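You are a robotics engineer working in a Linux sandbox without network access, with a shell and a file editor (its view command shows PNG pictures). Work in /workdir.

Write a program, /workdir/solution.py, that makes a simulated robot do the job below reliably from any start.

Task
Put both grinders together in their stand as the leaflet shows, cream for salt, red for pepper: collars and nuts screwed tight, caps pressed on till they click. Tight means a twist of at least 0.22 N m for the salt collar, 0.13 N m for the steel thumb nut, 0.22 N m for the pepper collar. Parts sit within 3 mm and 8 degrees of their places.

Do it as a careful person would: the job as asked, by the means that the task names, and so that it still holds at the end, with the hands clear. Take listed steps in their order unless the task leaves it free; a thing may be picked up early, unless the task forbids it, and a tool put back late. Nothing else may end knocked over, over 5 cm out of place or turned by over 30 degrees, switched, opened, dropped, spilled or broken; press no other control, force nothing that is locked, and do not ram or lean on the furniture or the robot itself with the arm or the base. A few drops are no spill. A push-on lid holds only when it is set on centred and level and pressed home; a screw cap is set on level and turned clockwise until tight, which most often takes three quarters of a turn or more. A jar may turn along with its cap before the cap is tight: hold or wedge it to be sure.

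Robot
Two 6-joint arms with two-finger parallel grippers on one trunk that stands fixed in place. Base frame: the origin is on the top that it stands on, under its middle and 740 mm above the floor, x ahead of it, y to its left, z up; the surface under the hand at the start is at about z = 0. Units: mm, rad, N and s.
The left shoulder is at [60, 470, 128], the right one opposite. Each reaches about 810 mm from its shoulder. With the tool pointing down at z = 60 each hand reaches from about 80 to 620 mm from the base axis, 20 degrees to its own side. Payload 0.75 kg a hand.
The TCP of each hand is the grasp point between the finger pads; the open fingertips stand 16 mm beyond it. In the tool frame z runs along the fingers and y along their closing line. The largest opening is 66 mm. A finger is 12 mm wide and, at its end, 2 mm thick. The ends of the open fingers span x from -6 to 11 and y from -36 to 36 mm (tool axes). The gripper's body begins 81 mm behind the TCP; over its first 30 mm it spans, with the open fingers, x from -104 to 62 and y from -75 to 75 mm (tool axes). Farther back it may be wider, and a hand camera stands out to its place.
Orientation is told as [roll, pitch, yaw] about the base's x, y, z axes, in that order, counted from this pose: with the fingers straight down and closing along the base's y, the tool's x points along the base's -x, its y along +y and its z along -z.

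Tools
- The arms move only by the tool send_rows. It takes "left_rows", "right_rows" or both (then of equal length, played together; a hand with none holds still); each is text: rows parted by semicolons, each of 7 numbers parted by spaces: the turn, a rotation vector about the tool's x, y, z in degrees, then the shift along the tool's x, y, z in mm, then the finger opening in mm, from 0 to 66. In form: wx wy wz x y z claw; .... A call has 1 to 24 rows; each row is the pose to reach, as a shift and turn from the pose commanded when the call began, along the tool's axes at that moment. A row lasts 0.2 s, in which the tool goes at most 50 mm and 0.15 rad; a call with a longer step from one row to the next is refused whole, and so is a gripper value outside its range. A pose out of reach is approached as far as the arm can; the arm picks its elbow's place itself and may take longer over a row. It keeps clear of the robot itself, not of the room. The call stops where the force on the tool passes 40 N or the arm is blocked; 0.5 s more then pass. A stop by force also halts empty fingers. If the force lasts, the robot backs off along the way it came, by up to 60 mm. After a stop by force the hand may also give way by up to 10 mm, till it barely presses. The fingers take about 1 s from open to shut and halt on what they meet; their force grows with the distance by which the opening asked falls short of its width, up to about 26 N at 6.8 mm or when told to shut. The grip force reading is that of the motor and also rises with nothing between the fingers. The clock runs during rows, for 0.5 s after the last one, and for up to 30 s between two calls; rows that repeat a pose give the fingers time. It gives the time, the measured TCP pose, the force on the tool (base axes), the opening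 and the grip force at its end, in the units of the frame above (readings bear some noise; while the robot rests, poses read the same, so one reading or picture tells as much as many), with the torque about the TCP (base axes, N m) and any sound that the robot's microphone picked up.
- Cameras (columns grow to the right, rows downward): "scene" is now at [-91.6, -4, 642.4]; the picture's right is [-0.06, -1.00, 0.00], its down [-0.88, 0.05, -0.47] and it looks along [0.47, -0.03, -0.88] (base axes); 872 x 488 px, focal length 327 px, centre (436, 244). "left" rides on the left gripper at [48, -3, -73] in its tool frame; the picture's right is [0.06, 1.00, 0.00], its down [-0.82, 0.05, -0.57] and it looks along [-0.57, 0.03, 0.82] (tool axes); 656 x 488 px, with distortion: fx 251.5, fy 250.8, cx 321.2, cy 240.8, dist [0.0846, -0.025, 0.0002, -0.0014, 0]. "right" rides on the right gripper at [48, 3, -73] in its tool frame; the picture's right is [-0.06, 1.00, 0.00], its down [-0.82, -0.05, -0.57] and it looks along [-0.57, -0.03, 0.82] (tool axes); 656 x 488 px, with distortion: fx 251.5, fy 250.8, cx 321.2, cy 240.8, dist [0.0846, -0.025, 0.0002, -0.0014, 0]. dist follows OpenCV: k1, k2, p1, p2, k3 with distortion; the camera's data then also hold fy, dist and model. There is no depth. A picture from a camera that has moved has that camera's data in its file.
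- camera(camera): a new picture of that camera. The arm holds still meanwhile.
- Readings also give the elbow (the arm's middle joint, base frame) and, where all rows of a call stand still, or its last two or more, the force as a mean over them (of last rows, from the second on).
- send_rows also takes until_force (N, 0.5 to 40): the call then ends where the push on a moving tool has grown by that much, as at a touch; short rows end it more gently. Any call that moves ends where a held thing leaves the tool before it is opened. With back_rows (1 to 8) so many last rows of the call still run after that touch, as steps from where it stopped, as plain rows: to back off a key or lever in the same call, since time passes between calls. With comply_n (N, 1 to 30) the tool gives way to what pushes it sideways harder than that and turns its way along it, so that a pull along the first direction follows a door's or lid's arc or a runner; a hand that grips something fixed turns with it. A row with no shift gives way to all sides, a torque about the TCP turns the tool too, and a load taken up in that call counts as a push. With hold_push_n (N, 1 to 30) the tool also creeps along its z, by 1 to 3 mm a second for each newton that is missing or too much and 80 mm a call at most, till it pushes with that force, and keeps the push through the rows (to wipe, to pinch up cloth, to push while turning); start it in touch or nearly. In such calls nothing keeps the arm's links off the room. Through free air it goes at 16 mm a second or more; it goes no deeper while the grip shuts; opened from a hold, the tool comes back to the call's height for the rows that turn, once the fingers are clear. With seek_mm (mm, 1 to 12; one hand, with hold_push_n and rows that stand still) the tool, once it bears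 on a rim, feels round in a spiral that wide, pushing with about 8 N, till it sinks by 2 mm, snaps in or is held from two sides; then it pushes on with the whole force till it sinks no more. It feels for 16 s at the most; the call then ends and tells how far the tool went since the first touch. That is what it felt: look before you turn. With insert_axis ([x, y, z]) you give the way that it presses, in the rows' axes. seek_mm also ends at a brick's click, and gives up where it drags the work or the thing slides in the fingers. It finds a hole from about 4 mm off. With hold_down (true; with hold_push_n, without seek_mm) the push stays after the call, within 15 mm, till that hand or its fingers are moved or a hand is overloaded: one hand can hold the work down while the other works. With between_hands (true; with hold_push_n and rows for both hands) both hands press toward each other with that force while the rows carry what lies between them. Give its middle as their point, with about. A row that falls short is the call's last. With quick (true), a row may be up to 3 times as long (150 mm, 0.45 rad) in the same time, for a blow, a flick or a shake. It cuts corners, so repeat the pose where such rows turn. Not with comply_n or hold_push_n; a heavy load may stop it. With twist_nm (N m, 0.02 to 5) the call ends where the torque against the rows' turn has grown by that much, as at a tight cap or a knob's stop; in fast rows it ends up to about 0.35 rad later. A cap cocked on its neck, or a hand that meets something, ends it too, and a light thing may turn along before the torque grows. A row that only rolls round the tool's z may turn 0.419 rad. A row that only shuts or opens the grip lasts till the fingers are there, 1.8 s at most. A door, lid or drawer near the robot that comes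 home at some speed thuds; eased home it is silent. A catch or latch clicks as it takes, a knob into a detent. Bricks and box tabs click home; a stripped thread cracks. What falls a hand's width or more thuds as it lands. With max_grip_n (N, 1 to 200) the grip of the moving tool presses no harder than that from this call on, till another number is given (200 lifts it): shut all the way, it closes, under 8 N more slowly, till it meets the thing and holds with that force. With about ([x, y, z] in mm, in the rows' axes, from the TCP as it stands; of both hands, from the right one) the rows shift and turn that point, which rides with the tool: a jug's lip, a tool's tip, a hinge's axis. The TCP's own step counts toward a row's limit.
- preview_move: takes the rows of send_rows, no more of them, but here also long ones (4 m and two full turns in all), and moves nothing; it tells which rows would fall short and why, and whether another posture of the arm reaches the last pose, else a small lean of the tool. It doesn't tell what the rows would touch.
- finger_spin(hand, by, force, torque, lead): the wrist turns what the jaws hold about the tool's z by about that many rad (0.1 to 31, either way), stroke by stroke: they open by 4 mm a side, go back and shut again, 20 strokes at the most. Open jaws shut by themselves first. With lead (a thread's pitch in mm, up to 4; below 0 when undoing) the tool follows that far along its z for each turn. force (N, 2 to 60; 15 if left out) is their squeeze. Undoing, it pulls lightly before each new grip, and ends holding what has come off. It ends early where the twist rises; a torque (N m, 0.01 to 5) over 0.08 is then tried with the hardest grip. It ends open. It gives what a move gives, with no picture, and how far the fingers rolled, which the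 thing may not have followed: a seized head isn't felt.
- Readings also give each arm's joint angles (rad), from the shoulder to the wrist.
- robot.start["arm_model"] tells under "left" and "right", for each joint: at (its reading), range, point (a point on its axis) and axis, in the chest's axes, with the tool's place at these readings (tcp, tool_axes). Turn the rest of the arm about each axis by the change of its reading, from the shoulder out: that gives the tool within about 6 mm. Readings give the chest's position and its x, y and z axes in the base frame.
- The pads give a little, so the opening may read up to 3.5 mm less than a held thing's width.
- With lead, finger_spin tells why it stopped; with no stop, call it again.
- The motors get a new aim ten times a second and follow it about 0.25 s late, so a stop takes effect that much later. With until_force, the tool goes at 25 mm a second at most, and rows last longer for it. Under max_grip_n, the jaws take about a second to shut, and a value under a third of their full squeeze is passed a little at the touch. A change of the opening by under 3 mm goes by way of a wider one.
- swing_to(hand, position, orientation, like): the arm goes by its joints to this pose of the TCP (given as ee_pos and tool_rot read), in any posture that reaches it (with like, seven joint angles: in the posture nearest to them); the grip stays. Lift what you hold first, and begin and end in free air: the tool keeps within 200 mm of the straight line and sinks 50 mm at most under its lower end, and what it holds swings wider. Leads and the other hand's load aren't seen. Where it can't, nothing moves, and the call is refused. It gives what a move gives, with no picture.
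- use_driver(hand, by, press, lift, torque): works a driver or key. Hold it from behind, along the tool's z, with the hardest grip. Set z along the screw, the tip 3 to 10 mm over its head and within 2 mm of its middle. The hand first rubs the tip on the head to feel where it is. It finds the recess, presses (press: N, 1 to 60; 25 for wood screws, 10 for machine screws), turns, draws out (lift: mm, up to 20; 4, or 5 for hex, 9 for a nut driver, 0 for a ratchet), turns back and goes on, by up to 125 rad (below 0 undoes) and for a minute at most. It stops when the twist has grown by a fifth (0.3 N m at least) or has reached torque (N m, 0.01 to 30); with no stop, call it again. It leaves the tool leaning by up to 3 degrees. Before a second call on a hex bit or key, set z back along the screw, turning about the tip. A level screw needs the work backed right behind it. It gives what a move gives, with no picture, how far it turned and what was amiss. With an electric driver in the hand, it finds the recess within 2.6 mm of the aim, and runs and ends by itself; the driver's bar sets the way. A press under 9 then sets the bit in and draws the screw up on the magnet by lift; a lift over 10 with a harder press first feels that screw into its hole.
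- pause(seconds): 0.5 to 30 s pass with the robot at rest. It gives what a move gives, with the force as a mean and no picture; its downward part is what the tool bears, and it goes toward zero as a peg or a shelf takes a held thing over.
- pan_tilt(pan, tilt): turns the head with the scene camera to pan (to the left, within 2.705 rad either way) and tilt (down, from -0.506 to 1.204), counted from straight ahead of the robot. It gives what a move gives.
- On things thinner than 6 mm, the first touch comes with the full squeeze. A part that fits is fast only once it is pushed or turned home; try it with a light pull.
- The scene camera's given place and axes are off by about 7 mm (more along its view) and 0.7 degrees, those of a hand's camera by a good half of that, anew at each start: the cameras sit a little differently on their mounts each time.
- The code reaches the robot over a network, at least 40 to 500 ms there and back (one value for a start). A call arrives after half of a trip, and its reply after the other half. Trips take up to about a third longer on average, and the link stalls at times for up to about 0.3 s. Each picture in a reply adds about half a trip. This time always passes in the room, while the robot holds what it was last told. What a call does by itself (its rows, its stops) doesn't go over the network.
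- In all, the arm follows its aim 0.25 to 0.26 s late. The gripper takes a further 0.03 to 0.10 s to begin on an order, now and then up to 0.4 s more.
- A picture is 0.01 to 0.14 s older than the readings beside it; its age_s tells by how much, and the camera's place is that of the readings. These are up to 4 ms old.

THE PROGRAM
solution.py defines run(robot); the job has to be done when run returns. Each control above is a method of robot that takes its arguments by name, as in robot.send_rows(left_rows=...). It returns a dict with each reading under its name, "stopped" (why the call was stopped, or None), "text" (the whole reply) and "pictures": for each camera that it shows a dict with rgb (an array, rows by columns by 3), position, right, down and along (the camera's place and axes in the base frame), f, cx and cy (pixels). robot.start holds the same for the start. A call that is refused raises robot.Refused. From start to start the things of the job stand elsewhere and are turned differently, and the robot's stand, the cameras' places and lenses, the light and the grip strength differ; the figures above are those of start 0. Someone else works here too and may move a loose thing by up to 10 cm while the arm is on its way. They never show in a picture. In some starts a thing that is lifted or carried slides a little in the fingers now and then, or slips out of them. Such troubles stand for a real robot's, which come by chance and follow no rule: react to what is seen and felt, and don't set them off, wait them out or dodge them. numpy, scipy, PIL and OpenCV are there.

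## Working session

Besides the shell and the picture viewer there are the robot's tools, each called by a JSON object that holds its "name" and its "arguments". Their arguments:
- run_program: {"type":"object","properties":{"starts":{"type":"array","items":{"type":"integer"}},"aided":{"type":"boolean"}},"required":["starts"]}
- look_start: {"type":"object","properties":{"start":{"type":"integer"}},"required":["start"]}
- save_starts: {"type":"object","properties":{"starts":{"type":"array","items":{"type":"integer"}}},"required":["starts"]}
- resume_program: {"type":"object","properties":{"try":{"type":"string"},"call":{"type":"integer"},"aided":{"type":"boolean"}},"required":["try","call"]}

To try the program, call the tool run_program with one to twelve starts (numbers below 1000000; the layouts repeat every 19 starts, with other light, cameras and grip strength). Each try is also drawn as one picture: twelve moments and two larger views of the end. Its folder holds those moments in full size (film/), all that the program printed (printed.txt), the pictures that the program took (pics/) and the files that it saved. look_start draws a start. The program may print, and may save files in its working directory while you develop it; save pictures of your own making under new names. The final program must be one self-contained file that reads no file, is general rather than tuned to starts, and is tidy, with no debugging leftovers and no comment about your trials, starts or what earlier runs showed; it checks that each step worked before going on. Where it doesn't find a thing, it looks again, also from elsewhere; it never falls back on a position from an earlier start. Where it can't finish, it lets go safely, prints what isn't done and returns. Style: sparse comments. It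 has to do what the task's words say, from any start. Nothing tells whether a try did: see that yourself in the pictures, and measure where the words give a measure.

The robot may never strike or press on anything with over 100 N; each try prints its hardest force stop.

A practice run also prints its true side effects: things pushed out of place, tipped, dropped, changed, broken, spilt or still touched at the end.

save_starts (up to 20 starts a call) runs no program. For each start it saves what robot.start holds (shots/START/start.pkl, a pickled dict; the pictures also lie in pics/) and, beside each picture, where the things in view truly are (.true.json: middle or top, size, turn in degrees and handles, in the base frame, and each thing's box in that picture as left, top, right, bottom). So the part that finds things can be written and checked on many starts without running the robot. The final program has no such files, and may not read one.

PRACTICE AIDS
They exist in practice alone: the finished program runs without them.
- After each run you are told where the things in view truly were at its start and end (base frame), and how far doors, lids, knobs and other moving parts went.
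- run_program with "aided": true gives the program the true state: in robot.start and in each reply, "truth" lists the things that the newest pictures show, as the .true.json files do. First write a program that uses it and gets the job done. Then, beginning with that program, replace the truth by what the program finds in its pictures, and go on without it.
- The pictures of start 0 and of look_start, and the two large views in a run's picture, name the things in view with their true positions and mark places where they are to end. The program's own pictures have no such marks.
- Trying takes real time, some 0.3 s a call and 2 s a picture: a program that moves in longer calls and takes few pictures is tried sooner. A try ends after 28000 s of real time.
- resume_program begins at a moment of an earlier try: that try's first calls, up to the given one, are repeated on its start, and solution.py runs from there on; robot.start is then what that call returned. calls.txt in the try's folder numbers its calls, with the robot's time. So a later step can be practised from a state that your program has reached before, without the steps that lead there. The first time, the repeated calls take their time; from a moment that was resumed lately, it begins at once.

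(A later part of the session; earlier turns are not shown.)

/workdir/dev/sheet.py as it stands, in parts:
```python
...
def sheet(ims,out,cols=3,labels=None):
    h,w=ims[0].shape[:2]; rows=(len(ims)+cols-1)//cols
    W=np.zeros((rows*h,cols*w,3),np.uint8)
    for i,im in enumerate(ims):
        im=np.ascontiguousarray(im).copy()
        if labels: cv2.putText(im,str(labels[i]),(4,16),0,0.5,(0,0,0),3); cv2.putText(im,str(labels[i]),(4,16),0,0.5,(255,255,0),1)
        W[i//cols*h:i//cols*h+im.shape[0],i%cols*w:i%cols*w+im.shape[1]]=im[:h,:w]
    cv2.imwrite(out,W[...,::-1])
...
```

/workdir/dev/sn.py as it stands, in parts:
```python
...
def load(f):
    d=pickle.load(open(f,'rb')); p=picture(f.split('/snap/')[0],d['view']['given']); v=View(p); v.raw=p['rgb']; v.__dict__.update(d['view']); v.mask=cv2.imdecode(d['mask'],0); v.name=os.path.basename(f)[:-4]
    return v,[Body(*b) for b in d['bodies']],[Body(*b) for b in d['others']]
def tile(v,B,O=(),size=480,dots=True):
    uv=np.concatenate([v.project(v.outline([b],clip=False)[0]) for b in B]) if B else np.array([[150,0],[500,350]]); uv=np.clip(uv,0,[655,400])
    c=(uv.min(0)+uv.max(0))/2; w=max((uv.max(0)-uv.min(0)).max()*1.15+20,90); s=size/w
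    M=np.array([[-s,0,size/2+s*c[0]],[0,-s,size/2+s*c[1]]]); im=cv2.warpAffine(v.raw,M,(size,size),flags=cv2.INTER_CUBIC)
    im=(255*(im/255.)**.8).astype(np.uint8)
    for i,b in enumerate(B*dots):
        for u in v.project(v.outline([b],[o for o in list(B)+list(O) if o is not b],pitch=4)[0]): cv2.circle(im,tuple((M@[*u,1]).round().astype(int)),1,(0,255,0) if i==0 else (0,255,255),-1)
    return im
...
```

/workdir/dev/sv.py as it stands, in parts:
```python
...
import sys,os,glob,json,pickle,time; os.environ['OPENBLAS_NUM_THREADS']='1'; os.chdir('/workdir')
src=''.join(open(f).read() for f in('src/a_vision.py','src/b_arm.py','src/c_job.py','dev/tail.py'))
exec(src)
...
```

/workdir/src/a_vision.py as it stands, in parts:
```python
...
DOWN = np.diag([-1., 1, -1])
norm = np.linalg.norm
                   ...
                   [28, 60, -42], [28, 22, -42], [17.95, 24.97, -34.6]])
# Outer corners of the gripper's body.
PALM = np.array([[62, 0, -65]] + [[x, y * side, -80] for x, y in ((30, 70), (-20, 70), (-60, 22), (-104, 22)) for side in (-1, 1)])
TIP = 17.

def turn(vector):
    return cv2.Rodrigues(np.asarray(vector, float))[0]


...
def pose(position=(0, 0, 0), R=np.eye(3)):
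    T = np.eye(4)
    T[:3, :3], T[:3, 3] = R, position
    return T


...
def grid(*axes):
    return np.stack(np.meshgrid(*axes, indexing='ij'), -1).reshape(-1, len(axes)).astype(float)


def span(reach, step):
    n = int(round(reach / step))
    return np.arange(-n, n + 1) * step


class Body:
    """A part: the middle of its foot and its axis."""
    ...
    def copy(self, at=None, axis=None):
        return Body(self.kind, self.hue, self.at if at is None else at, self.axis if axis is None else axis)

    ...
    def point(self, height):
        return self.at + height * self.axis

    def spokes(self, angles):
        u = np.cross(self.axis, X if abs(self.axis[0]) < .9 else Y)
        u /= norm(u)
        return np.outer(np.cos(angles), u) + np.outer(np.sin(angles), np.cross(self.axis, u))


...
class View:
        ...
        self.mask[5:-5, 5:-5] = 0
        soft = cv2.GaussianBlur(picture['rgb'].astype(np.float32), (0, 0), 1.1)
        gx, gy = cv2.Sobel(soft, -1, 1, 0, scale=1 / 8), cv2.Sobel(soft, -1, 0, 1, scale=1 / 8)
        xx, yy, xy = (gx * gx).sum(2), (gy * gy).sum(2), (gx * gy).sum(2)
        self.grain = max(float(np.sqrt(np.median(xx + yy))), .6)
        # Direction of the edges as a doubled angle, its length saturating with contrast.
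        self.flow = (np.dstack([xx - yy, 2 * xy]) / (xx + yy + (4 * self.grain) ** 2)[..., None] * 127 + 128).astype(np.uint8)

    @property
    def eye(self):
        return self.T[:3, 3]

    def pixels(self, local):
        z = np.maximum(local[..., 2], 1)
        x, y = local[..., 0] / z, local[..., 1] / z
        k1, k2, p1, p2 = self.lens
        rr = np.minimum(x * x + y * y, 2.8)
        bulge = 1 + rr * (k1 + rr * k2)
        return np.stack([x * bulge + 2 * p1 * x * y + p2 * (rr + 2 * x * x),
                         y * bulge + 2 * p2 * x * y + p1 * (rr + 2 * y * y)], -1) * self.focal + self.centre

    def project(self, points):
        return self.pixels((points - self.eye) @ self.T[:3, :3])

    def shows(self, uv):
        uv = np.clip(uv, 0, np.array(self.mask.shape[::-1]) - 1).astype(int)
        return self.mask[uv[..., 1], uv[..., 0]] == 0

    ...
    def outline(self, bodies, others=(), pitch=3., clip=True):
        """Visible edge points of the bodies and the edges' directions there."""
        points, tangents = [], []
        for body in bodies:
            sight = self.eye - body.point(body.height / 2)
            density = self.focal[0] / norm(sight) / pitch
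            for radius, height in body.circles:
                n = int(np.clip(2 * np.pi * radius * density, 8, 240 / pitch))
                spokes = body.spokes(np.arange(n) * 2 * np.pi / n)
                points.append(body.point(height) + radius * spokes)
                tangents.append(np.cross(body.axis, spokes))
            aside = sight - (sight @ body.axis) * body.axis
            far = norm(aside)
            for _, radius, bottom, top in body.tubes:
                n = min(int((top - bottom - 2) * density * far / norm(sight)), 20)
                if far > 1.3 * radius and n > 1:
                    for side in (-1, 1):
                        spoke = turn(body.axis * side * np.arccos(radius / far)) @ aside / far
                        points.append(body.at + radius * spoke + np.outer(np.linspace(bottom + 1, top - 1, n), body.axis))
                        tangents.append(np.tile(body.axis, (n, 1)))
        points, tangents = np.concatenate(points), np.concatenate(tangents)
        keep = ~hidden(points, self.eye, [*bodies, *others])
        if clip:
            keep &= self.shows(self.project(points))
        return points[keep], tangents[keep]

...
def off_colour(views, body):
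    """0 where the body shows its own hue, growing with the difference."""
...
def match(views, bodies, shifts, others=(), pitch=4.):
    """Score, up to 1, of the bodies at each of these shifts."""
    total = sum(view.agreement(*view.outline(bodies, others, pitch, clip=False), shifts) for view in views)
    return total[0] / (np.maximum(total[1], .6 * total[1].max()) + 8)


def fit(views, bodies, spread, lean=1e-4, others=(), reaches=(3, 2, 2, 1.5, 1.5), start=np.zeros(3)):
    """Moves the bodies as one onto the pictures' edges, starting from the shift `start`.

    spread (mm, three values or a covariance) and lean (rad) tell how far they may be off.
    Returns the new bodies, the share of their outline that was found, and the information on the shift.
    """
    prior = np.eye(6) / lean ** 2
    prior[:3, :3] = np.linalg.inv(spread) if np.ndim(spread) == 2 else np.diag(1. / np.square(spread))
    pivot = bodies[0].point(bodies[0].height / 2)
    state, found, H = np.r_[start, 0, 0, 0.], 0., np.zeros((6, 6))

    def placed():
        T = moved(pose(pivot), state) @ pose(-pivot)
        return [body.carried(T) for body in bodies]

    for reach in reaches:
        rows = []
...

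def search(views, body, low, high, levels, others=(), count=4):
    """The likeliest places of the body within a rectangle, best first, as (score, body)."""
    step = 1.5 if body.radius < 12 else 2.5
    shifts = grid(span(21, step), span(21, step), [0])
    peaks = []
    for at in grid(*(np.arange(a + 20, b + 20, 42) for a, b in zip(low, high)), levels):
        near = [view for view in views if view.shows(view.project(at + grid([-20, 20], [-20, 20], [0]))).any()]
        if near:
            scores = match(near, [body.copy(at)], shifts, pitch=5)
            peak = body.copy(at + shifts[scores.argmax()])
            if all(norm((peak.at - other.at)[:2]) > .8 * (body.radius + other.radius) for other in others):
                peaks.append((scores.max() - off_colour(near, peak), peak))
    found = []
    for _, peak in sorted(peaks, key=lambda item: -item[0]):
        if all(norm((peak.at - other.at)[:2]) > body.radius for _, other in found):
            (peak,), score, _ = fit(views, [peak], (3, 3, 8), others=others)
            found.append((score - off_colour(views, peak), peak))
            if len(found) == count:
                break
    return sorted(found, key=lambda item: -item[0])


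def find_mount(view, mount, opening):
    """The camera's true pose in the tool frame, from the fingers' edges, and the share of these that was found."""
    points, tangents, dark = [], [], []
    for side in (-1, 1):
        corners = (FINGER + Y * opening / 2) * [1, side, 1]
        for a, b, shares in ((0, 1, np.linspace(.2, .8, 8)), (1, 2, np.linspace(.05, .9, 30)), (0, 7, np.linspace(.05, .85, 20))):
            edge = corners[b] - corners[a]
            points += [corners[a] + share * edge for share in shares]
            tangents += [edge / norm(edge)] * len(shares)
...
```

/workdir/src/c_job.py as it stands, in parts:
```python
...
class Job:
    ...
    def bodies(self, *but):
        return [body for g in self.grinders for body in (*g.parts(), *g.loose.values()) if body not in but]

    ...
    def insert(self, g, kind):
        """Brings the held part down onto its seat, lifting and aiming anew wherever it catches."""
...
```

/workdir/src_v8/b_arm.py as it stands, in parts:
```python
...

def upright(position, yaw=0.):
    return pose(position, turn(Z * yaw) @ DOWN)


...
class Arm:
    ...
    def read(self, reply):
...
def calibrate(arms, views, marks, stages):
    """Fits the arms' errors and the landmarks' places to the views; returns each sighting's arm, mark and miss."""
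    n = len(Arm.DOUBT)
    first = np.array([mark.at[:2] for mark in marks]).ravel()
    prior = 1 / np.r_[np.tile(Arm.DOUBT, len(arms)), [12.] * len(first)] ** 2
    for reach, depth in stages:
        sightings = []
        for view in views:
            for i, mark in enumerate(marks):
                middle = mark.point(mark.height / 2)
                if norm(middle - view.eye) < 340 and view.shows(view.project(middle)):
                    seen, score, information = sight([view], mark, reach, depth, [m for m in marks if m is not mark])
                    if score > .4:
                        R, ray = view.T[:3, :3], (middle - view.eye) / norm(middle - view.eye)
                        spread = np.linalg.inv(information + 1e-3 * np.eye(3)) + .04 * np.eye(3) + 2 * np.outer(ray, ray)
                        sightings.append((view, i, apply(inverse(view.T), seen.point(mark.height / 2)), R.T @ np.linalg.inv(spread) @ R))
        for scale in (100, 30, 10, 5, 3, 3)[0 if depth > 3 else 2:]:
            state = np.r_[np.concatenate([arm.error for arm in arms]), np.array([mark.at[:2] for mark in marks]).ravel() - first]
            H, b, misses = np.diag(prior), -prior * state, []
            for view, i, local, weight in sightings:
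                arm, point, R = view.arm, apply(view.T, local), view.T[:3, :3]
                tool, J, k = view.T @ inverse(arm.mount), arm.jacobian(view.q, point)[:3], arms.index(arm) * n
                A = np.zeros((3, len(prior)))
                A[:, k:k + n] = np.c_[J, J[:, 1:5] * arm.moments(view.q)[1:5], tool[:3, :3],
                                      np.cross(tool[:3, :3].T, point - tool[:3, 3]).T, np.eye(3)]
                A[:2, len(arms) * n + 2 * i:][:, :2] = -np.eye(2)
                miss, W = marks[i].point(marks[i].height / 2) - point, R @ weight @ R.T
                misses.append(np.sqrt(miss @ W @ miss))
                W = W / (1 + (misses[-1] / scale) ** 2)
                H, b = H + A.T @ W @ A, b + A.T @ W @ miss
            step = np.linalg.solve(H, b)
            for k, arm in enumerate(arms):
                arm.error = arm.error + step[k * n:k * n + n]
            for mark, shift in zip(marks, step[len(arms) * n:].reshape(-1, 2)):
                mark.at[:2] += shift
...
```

View /workdir/pics/a.png

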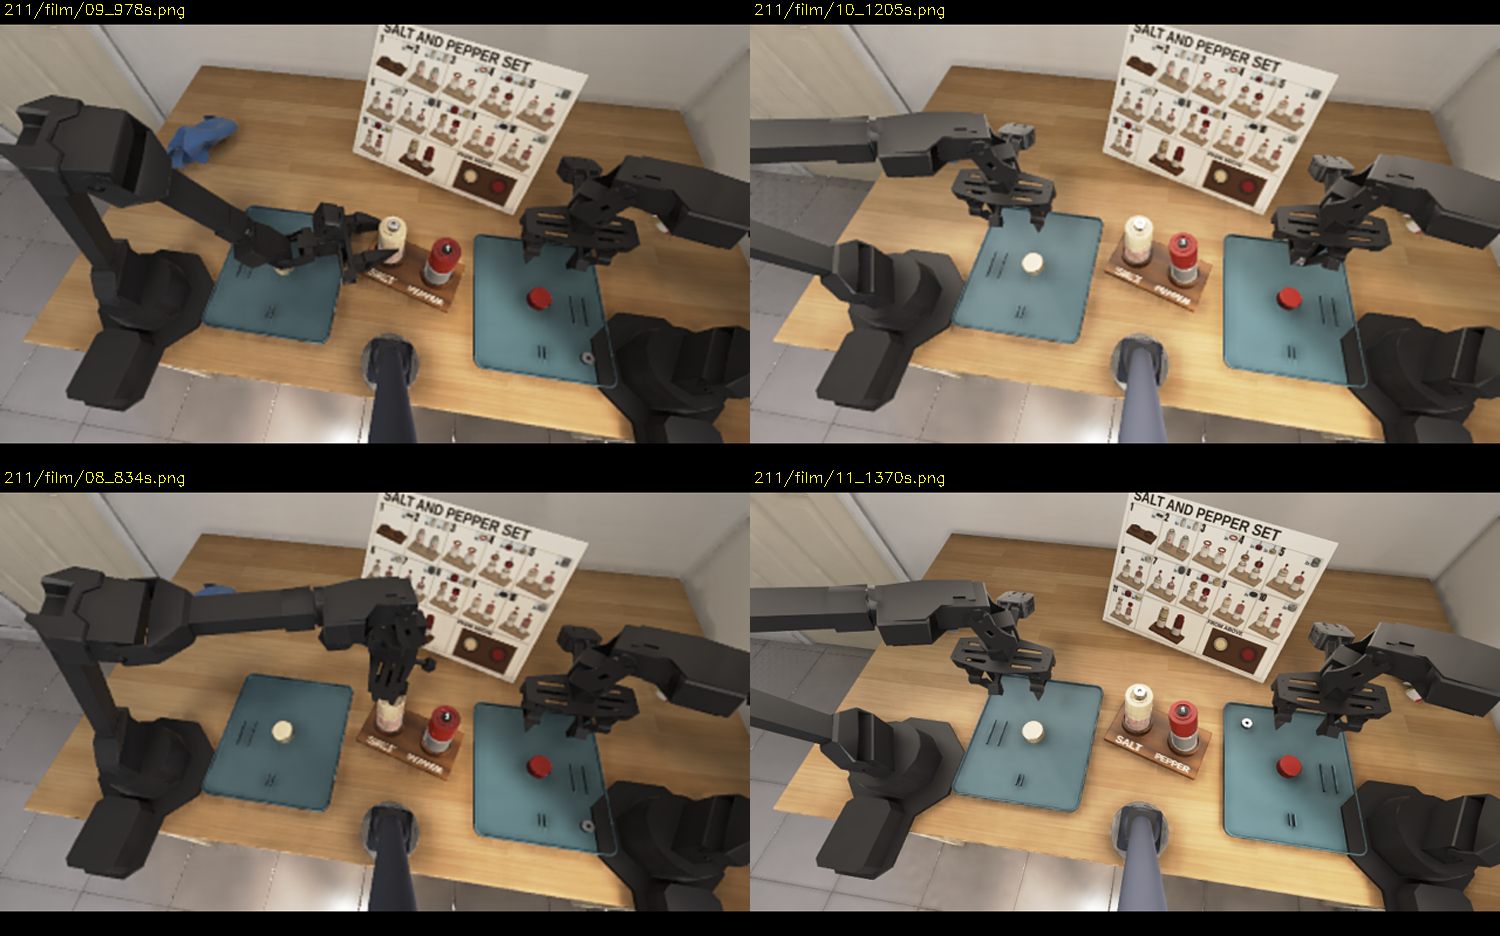

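```bash
cd /workdir; for f in $(grep -l "slipped out" runs/0[12]*/notes.txt); do d=$(dirname $f); echo "$d: $(grep -E 'slipped out' $f | cut -c1-60 | tr '\n' ';') | $(tail -3 $d/printed.txt | head -1 | cut -c1-70) | finds $(ls $d/snap | grep -c find_)"; done; python3 - <<'E'
import pickle
s=pickle.load(open('shots/100/start.pkl','rb')); print(s['arm_model']['right']['range'], s['arm_model']['right']['axis'])
E
grep -v -E "preview|  go|  bear" runs/029_start212/notes.txt | awk '/slipped/{f=1} f' | head -24 | cut -c1-200; grep -v -E "preview|  go|  bear" runs/029_start217/notes.txt | awk '/jar slipped/{f=1} f' | head -12 | cut -c1-200
```

```text
runs/020_start14: 1162 MISHAP the nut slipped out of the fingers; | Stopped: the right arm was stopped | finds 4
runs/020_start15: 95 MISHAP the jar slipped out of the fingers; | Stopped: the jar cannot be found within reach | finds 50
runs/021_start16: 1212 MISHAP the nut slipped out of the fingers; | salt [] | finds 0
runs/022_start40: 89 MISHAP the jar slipped out of the fingers; | Stopped: the nut cannot be found within reach | finds 68
runs/022_start44: 147 MISHAP the seal slipped out of the fingers; | Stopped: the seal cannot be found within reach | finds 50
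runs/024_start58: 1143 MISHAP the nut slipped out of the fingers; | Stopped: the nut does not get tight | finds 4
runs/024_start62: 450 MISHAP the ring slipped out of the fingers; | Stopped: the ring cannot be found within reach | finds 50
runs/027_start77: 381 MISHAP the collar slipped out of the fingers; | Stopped: the collar cannot be found within reach | finds 44
runs/027_start89: 986 MISHAP the nut slipped out of the fingers; | salt [] | finds 4
runs/029_start212: 210 MISHAP the seal slipped out of the fingers; | salt [] | finds 14
runs/029_start217: 201 MISHAP the jar slipped out of the fingers;336 MISHAP the seal slipped out of the fingers; | Stopped: the seal cannot be found within reach | finds 76
[[-3.05433, 3.05433], [-1.81514, 1.22173], [0.0, 0.0], [0.03491, 3.10669], [-3.05433, 3.05433], [-1.8326, 2.19911], [-3.05433, 3.05433]] [[0.0, 0.0, 1.0], [-0.3822, 0.9241, 0.0], [0.0, 0.0, 0.0], [-0.3822, 0.9241, 0.0], [0.9102, 0.3765, 0.1726], [-0.3824, 0.924, 0.001], [-0.0142, -0.0048, -0.9999]]
210 MISHAP the seal slipped out of the fingers
221 confirmed [('collar', 0.63), ('ring', 0.85), ('head', 0.66), ('cap', 0.83), ('spring', -1.0), ('cone', 0.56), ('washer', -1.0), ('nut', -1.0)]
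221 find seal [(0.12, array([ 340.4, -119.3,   39.1])), (0.11, array([ 342.6, -194.4,   15.5])), (0.09, array([ 332.7, -148.5,   40.7])), (0.06, array([ 307.2, -116.1,    1.5]))]
242 confirmed [('collar', 0.78), ('ring', 0.76), ('head', 0.74), ('cap', 0.77), ('spring', 0.62), ('cone', 0.78), ('washer', 0.67), ('nut', 0.64)]
242 find seal [(0.32, array([ 217.3, -107.4,   12.7])), (0.18, array([ 375.7, -101.5,   11.5])), (0.16, array([ 258.6, -131.0,   12.2])), (-0.06, array([ 309.8, -236.9,   10.9]))]
242 askew [ 216.3 -106.4   16.5] ax[ 14.6 -35.9] 0.82
255 pick pepper seal [ 216.3 -106.4   16.5] [ 0.2 -0.1  0.6] 0.86 yaw -1.35 lean 0.74
260 gripped 47.80 miss [ 0.6 -0.4  1.2] seen [1.2 0.5 0.5] in hand [ 2.8  0.0 16.7] 0.81
266 inspect far 47.80 in hand [ 2.6 -0.0 16.7] ax[-0.1 -0.4] 0.87 target [-0.7  0.8  0.2] 0.61
270 inspect near 47.80 in hand [ 2.7 -0.0 16.6] ax[ 0.0 -0.5] 0.85 target [ 1.1 -0.6  0.2] 0.54
270    off [0.0 2.4 0.0] 85.29 probe 0
271    off [-1.2 -1.4 -0.0] 83.20 probe 0
272    off [-0.2 -1.5  0.0] 82.82 probe 0
275    foot [-0.8  1.7 77.2] for 74 F 3.50
276    foot [-0.2  1.4 76.5] for 70 F 13.80
276 peck seal [-0.2  1.4 76.5] rest 63
278 inspect near 47.80 in hand [ 2.8  0.0 16.6] ax[ 4.4 -0.3] 0.71 target [-0.2  0.3  0.0] 0.55
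278    off [-0.6  0.4 -0.0] 83.86 probe -0.80
280    off [-0.1  0.2 -0.0] 83.77 probe -0.80
281    foot [ 0.3 -0.2 74.5] for 73.50 F 0.90
282    foot [-0.0 -0.4 68.4] for 69.50 F 0.50
283    foot [ 0.2  0.1 64.9] for 63 F 0.50
284    foot [-0.1  0.9 62.6] for 60 F 14.30
284 peck seal [-0.1  0.9 62.6] rest 63
201 MISHAP the jar slipped out of the fingers
212 confirmed [('seal', 0.76), ('collar', 0.72), ('ring', 0.71), ('head', 0.68), ('cap', 0.75), ('spring', -1.0), ('cone', -1.0), ('washer', -1.0), ('nut', -1.0)]
212 find jar [(0.45, array([250.4, 318.1,   3.9])), (0.07, array([325.8, 256.9,   2.6])), (0.06, array([300.5,  89.3,   4.7])), (-0.07, array([201.7, 309.3,   7.5]))]
212 askew [250.3 317.8   3.7] ax[0.1 0.3] 0.46
220 pick salt jar [250.4 318.1   4.0] [-0.1 -0.0 -0.3] 0.47 yaw -0.00 lean 0.00
225 gripped 51.00 miss [ 0.2  0.2 -1.2] seen [ 0.6  0.2 -0.1] in hand [ 0.8  0.0 59.4] 0.49
230 inspect far 51.00 in hand [ 0.7 -0.3 59.3] ax[0.1 0.4] 0.47 target [0.4 0.1 0.0] 0.53
233 inspect near 51.00 in hand [ 0.8 -0.2 59.3] ax[-0.0  0.3] 0.49 target [-0.0  0.1 -0.0] 0.28
233    off [-0.9  0.7  0.0] 19.90 probe 0
234    off [ 0.6 -0.5  0.0] 19.39 probe 0
235    off [ 1.1 -0.8  0.0] 19.41 probe 0
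237    foot [-0.5 -1.6 16.2] for 13 F 1.50
```

```bash
cd /workdir; python3 - <<'E'
import sys; sys.path.insert(0,'dev')
from sn import *
T=[];N=[]
for r,k,sl in(('020_start15','jar',slice(0,4)),('022_start44','seal',slice(0,4)),('024_start62','ring',slice(0,4)),('027_start77','collar',slice(4,8)),('024_start58','nut',slice(0,4))):
    for f in sorted(glob.glob(f'runs/{r}/snap/*find_{k}.pkl'))[sl]:
        v,B,O=load(f); T.append(cv2.resize((255*(v.raw[:400][::-1,::-1]/255.)**.8).astype(np.uint8),(492,300))); N.append(r[4:]+' '+v.name)
sheet(T,'pics/a.png',4,N)
E
grep -v -E "preview|  go|  bear" runs/024_start58/notes.txt | awk '/slipped/{f=1} f' | head -50 | cut -c1-170
```

```text
1143 MISHAP the nut slipped out of the fingers
1157 confirmed [('cap', 0.84)]
1157 find nut [(0.81, array([250.7, 305.1,   3.7])), (0.22, array([145.2, 317.0,   2.9])), (0.22, array([160.5, 316.6,   3.2])), (0.19, array([285.6, 352.9,   2.6]))]
1161 pick salt nut [250.7 305.1   4.0] [ 0.4  0.4 -0.0] 0.74 yaw -0.00 lean 0.00
1168 gripped 19.10 miss [-1.7  1.6 -1.8] seen [0.2 2.3 0.3] in hand [-4.1  0.0 16.5] 0.56
1173 inspect far 19.10 in hand [-4.2  0.3 16.5] ax[ 0.6 -0.0] 0.62 target [ 0.1 -0.1  0.1] 0.58
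1177 inspect near 19.10 in hand [-4.1  0.2 16.5] ax[ 0.6 -0.0] 0.63 target [-0.5  0.1  0.3] 0.50
1177    off [-0.5  0.4  0.0] 130.79 probe 0
1179    foot [ -0.3   0.9 121.4] for 123 F -1.70
1180    foot [  0.4  -0.2 121.1] for 119 F 0.40
1181    foot [  0.7  -1.0 118.2] for 118.10 F 2.30
1182    foot [  0.6  -0.6 118.1] for 115.10 F 2.70
1184    foot [  0.6  -0.6 118.1] for 112.10 F 11.00
1184 peck nut [  0.6  -0.6 118.1] rest 123.80
1184 CK saltnutdown
1190 turn 1.44 [  1.6  -4.9 118.3] F [0.6 3.1 9.3] T [12.0  6.0 10.0] 19.10 False
1196 measure salt nut [ -0.2   0.1 119.6] ax[3.1 1.6] 0.61 group 0.48 [ 0.8 -2.4 -3.2] seat 118
1201 regrip 19.80 [-1.1  1.1 20.1]
1210 turn 2.89 [  2.3  -1.3 119.3] F [ 0.4  1.9 11.3] T [-4.0  0.0  5.0] 19.80 False
1216 measure salt nut [ -0.4  -0.1 118.1] ax[-0.4 -1.0] 0.66 group 0.50 [-0.8  0.0 -2.4] seat 118
1223 regrip 19.10 [-2.8  0.9 21.9]
1233 turn 2.89 [  2.3  -4.4 118.3] F [0.5 1.9 7.0] T [5.0 6.0 4.0] 19.10 False
1238 measure salt nut [ -0.7   0.2 118.1] ax[ 0.1 -1.3] 0.64 group 0.51 [ 0.0 -0.8  0.0] seat 118
1243 regrip 19.80 [-0.9  0.4 20.2]
1254 turn 2.89 [  2.1  -1.3 118.1] F [-1.2  3.3  6.8] T [ 5.0 -3.0  4.0] 19.80 False
1260 measure salt nut [ -0.2   0.2 118.1] ax[-0.4 -0.8] 0.69 group 0.51 [0.0 0.0 0.0] seat 118
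1274 steady [ 2.0 -2.5  0.7] 0.58 [ 1.3  0.1  2.8 -0.1 -1.1  0.0]
1277 steady [-0.1  0.3 -0.3] 0.56 [ 1.3  0.2  2.6 -0.1 -1.1  0.0]
1283 steadied 49.20 [-2.3  2.8  1.1] [ 0.7 -0.5 -0.4]
1283 CK saltsteady
1287 over nut [ 1.4 -1.0  2.1] 0.58 lean 0.00 [ 1.3  0.6  0.9 -0.0  1.7 -0.3]
1293 regrip 19.80 [-1.0  1.0 19.7]
1298    twists [-0.2]
1298 tighten 0.64 F [ 0.0 -0.5 -2.5] T -0.22 19.80 False
1302 over nut [ 0.4 -0.7 -0.3] 0.54 lean 0.00 [ 1.3  0.6  1.0 -0.0  1.6 -0.3]
1310 regrip 19.80 [ 0.2 -0.0 21.0]
1315    twists [-0.1]
1315 tighten 0.64 F [-0.4  0.4  0.9] T -0.05 19.80 False
1320 over nut [-0.3 -0.1 -0.4] 0.52 lean 0.00 [ 1.3  0.6  1.0 -0.0  1.6 -0.3]
1323 regrip 19.80 [-0.7  0.2 19.7]
1329    twists [1.0]
1329 tighten 0.64 F [0.3 0.1 0.2] T 1.04 19.80 False
1333 over nut [-0.1 -0.2  0.0] 0.53 lean 0.00 [ 1.3  0.6  1.0 -0.0  1.6 -0.3]
1335 regrip 19.80 [-0.7  0.2 20.5]
1341    twists [-2.8]
1341 tighten 0.65 F [0.5 2.8 1.4] T -2.80 19.80 False
1345 over nut [-0.0  0.2  0.1] 0.53 lean 0.00 [ 1.3  0.6  1.0 -0.0  1.6 -0.3]
1349 regrip 19.80 [-1.2  0.6 19.6]
1354    twists [2.0]
1354 tighten 0.65 F [-0.8 -1.4  0.1] T 2.00 19.80 False
```

View /workdir/pics/a.png

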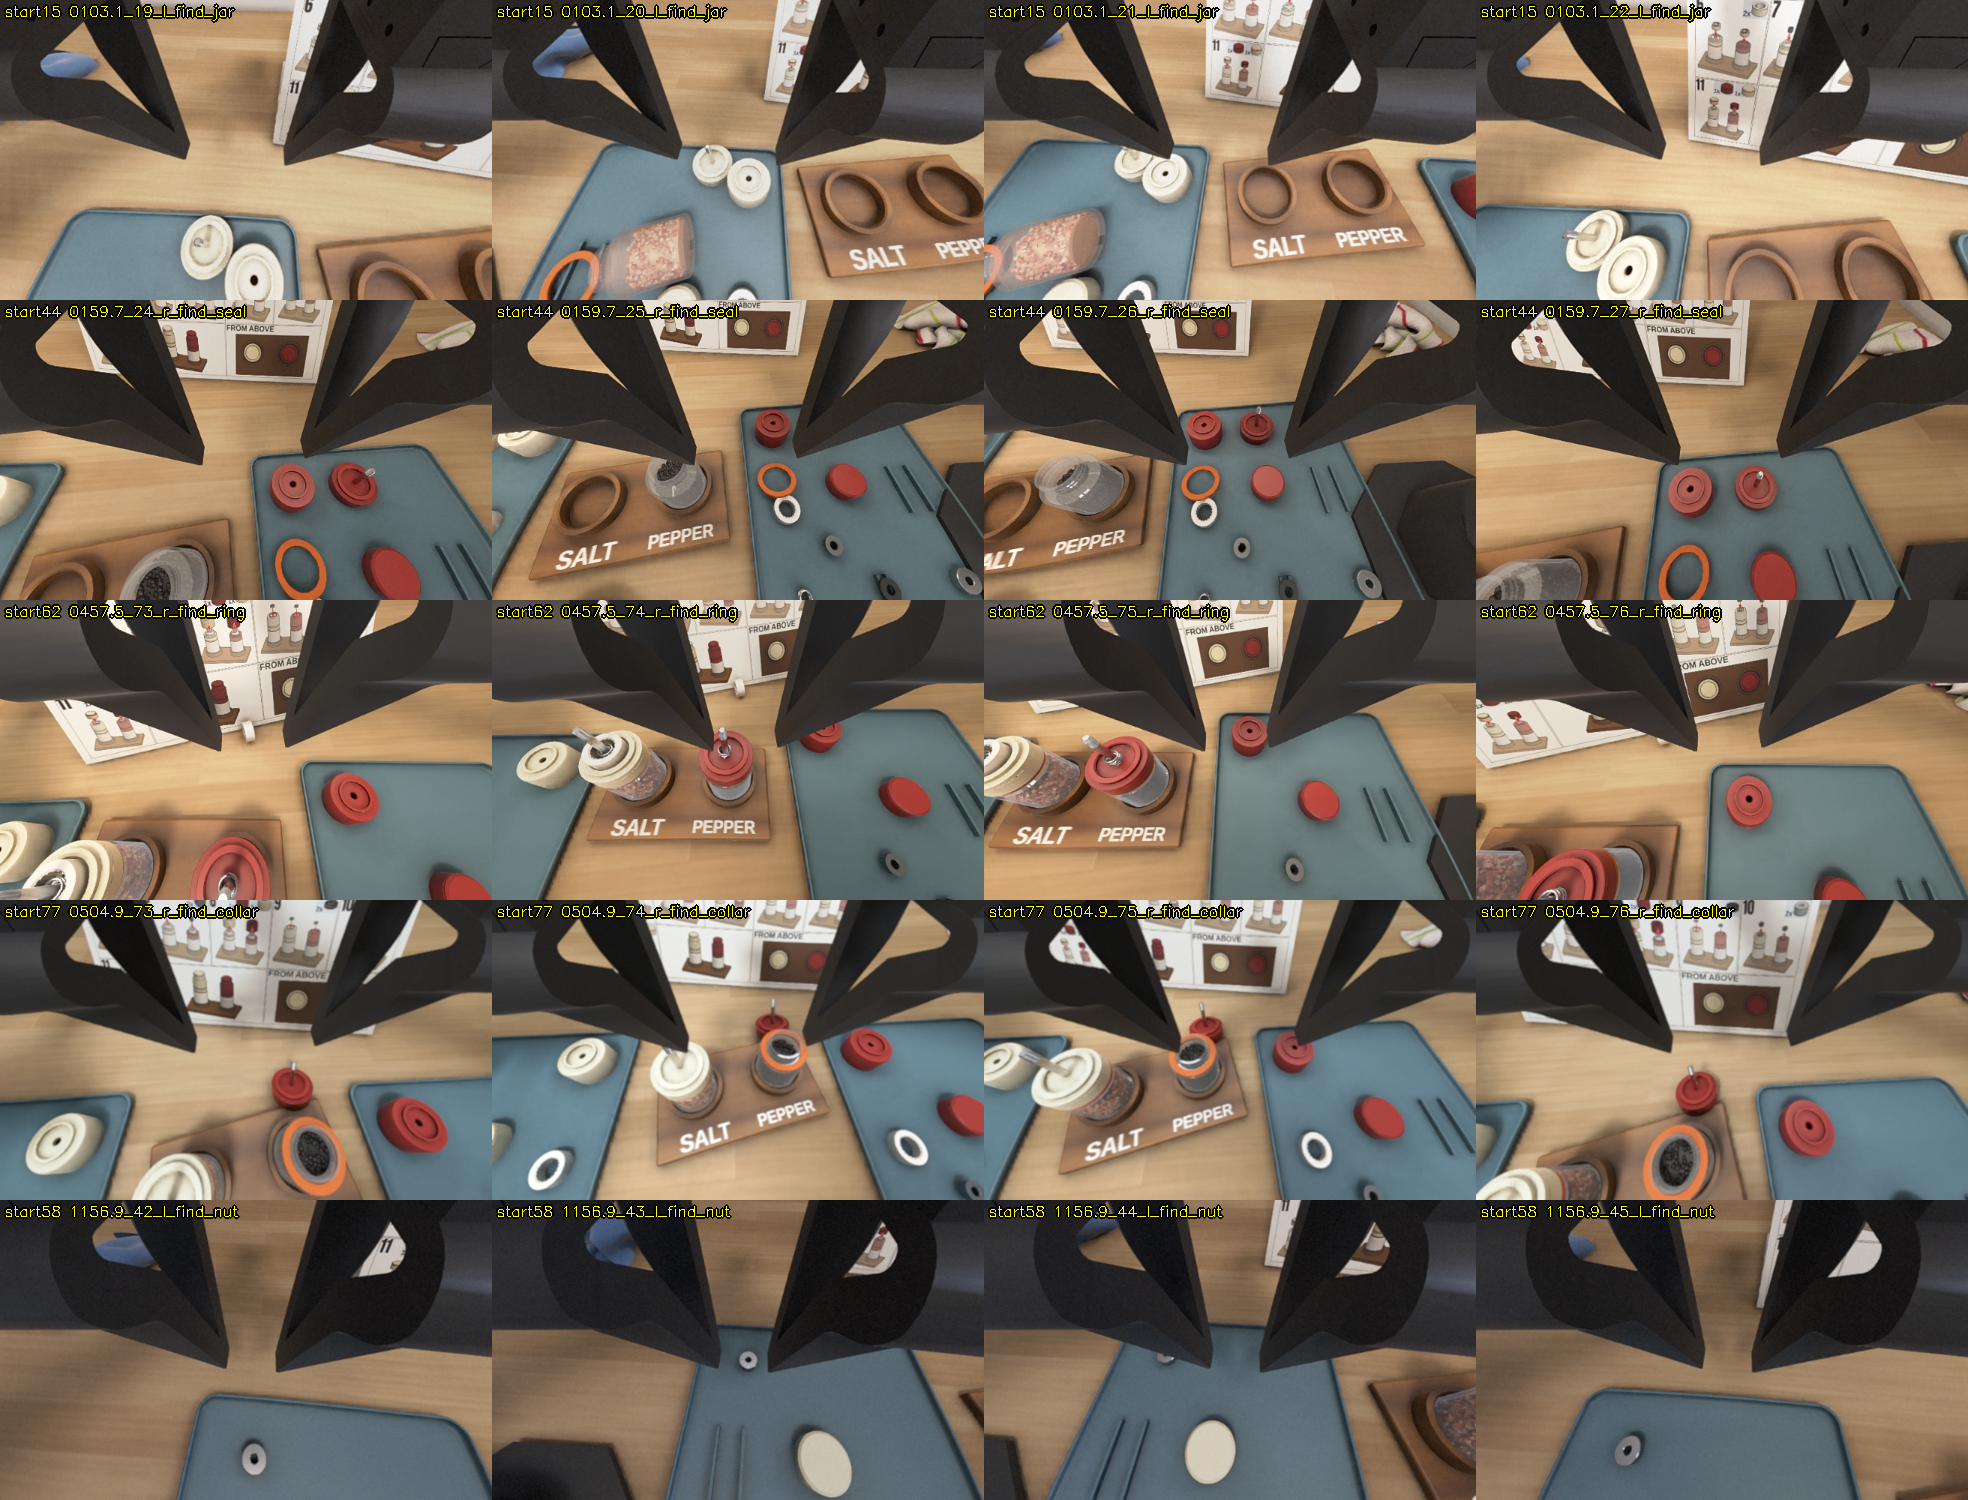

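```bash
cd /workdir; cat > dev/ed.py <<'E'
def sub(path, pairs):
    s=open(path).read()
    for a,b in pairs:
        assert s.count(a)==1,(path,a,s.count(a))
        s=s.replace(a,b)
    open(path,'w').write(s)
def between(path,a,b,new):
    s=open(path).read(); assert s.count(a)==1,a
    i=s.index(a); j=s.index(b,i+1)
    open(path,'w').write(s[:i]+new+s[j:])
V,A,J='src/a_vision.py','src/b_arm.py','src/c_job.py'
E
python3 - <<'E'
import sys; sys.path.insert(0,'dev')
from ed import *
sub(V,[
("""# Outer corners of the gripper's body.
PALM = np.array([[62, 0, -65]] + [[x, y * side, -80] for x, y in ((30, 70), (-20, 70), (-60, 22), (-104, 22)) for side in (-1, 1)])
""","""# Points on the outside of the gripper's body.
PALM = np.array([[62, 0, -65]] + [[x, y * side, z] for side in (-1, 1) for z in (-80, -120) for x, y in
                                  ((40, 22), (30, 47), (30, 72), (5, 72), (-20, 72), (-40, 47), (-60, 22), (-82, 22), (-104, 22))])
"""),
("""    def spokes(self, angles):
""","""    @property
    def middle(self):
        return self.point(self.height / 2)

    @property
    def bottom(self):
        return self.at[2] + min(self.height * self.axis[2], 0) - self.radius * norm(self.axis[:2])

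    def spokes(self, angles):
"""),
("sight = self.eye - body.point(body.height / 2)","sight = self.eye - body.middle"),
("pivot = bodies[0].point(bodies[0].height / 2)","pivot = bodies[0].middle"),
("""def search(views, body, low, high, levels, others=(), count=4):
""","""def tiles(low, high, levels):
    \"\"\"Middles of the squares that cover a rectangle, on each of these levels.\"\"\"
    return grid(*(np.arange(a + 20, b + 20, 42) for a, b in zip(low, high)), levels)


def search(views, body, low, high, levels, others=(), count=4):
"""),
("for at in grid(*(np.arange(a + 20, b + 20, 42) for a, b in zip(low, high)), levels):","for at in tiles(low, high, levels):"),
("""def find_mount(""",'''def fallen(views, body, floors, others):
    """The likeliest poses of a body that leans or lies on these squares, best first, as (score, body)."""
    step = 2 if body.radius < 12 else 3
    shifts, poses, peaks, found = grid(span(20, step), span(20, step), [0]), [], [], []
    for tilt in dict(seal=(0, .35, .7, 1.05, 1.4), washer=(0, .6, 1.2), collar=(0, .35, 1.57, 2)).get(body.kind, (0, .35, 1.57)):
        for heading in np.linspace(0, 2 * np.pi, 1 + int(np.sin(tilt) * max(body.radius, body.height / 2, 12)), endpoint=False):
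            tipped = body.copy([0, 0, 0], turn(Z * heading) @ turn(Y * tilt) @ Z)
            poses.append(tipped.copy(-np.r_[tipped.middle[:2], tipped.bottom]))
    for floor in floors:
        near = sorted((view for view in views if view.shows(view.project(floor + Z * 10))), key=lambda view: norm(view.eye - floor))[:3]
        for tipped in poses * (len(near) > 1):
            scores = match(near, [tipped.copy(floor + tipped.at)], shifts, pitch=6)
            peak = tipped.copy(floor + tipped.at + shifts[scores.argmax()])
            peaks.append((scores.max() - off_colour(near, peak), peak))

    def apart(a, b):
        return norm(a.middle - b.middle) > .7 * max(a.radius, b.radius)

    tried = []
    for _, peak in sorted(peaks, key=lambda item: -item[0]):
        if len(tried) < 50 and all(apart(peak, other) for other in others) and sum(not apart(peak, other) for other in tried) < 6:
            tried.append(peak)
            (peak,), score, _ = fit(views, [peak], (3, 3, 5), .15, others, reaches=(5, 4, 3, 2, 2, 1.5, 1.5))
            found.append((score - off_colour(views, peak), peak))
    found.sort(key=lambda item: -item[0])
    return [(score, peak) for i, (score, peak) in enumerate(found) if peak.bottom > -5 and all(apart(peak, b) for _, b in found[:i])]


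def find_mount('''),
])
sub(A,[
("middle = mark.point(mark.height / 2)\n                if norm(middle - view.eye) < 340 and view.shows(view.project(middle)):",
 "ray = mark.middle - view.eye\n                if norm(ray) < 340 and view.shows(view.project(mark.middle)):"),
("(middle - view.eye) / norm(middle - view.eye)","ray / norm(ray)"),
("seen.point(mark.height / 2)","seen.middle"),
("marks[i].point(marks[i].height / 2)","marks[i].middle"),
("""def upright(position, yaw=0.):
    return pose(position, turn(Z * yaw) @ DOWN)
""","""def facing(yaw, lean=0.):
    \"\"\"The tool's turn; a positive lean raises the camera's side.\"\"\"
    return turn(Z * yaw) @ DOWN @ turn(Y * lean)


def upright(position, yaw=0.):
    return pose(position, facing(yaw))
"""),
])
E
cat > dev/fl.py <<'E'
# offline test of fallen(): fl.py run kind first n
import sys; sys.path.insert(0,'/workdir/dev')
from sn import *
run,kind,hue,i,n=sys.argv[1:6]
L=[load(f) for f in sorted(glob.glob(f'runs/{run}/snap/*find_{kind}.pkl'))[int(i):int(i)+int(n)]]; V=[x[0] for x in L]
cx,cy,wx,wy=map(float,sys.argv[6:10]); c=np.array([cx,cy]); w=np.array([wx,wy])
t=time.time(); F=np.r_[tiles(c-125,c+125,[2]),tiles(w-82,w+82,[12]),tiles(w-40,w+40,np.arange(20,80 if kind=='seal' else 21,8))]
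R=fallen(V,Body(kind,hue),F,[])
print(run,kind,f'{time.time()-t:.0f}s',[(round(float(s),2),b.middle.round(1).tolist(),b.axis.round(2).tolist(),round(float(b.bottom))) for s,b in R[:4]])
sheet([tile(v,[R[0][1]],size=400) for v in V[:4]],f'pics/fl_{kind}.png',4,[v.name for v in V[:4]])
E
grep "truly, at the end" -h runs/020_start15/*.txt runs/024_start62/*.txt 2>/dev/null | cut -c1-400
(python3 dev/fl.py 029_start217 seal orange 0 4 189 -71 189 -71; python3 dev/fl.py 027_start77 collar red 4 4 226 -78 226 -78) & (python3 dev/fl.py 020_start15 jar salt 0 4 200 250 200 50;  python3 dev/fl.py 024_start62 ring grey 0 4 330 -100 200 -60); wait; python3 -c "
import cv2,numpy as np; cv2.imwrite('pics/a.png',np.vstack([cv2.imread(f'pics/fl_{k}.png') for k in('seal','collar','jar','ring')]))"
```

```text
020_start15 jar 13s [(0.39, [165.7, 264.6, 28.7], [-0.31, 0.95, 0.0], 3), (0.32, [243.0, 132.2, 43.0], [-0.03, -1.0, -0.07], 14), (0.32, [234.5, 88.1, 37.9], [-0.02, 1.0, -0.05], 10), (0.29, [166.1, 238.2, 47.9], [-0.29, 0.13, 0.95], 3)]
024_start62 ring 4s [(0.74, [358.2, -87.0, 16.5], [-0.14, 0.98, -0.1], 1), (0.56, [356.8, -74.6, 15.5], [0.12, -0.99, 0.09], 0), (0.53, [159.2, -52.9, 23.2], [-0.99, 0.08, -0.11], 8), (0.52, [382.8, -65.7, 19.0], [-0.13, -0.99, -0.08], 4)]
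029_start217 seal 22s [(0.51, [186.1, -89.2, 75.4], [-0.18, -0.87, 0.46], 53), (0.27, [164.2, -90.5, 37.7], [0.48, 0.86, 0.2], 13), (0.17, [187.9, -97.9, 27.1], [0.04, 0.99, 0.16], 3), (0.15, [181.7, -93.9, 44.1], [-0.17, -0.97, 0.16], 20)]
027_start77 collar 25s [(0.67, [296.8, -85.3, 35.8], [0.29, 0.04, 0.96], 0), (0.3, [242.6, -204.3, 36.3], [-0.14, 0.1, 0.98], 2), (0.25, [248.3, -77.5, 43.5], [-0.66, 0.75, 0.02], 18), (0.25, [269.9, -74.3, 32.4], [-0.37, 0.82, -0.43], -3)]
```

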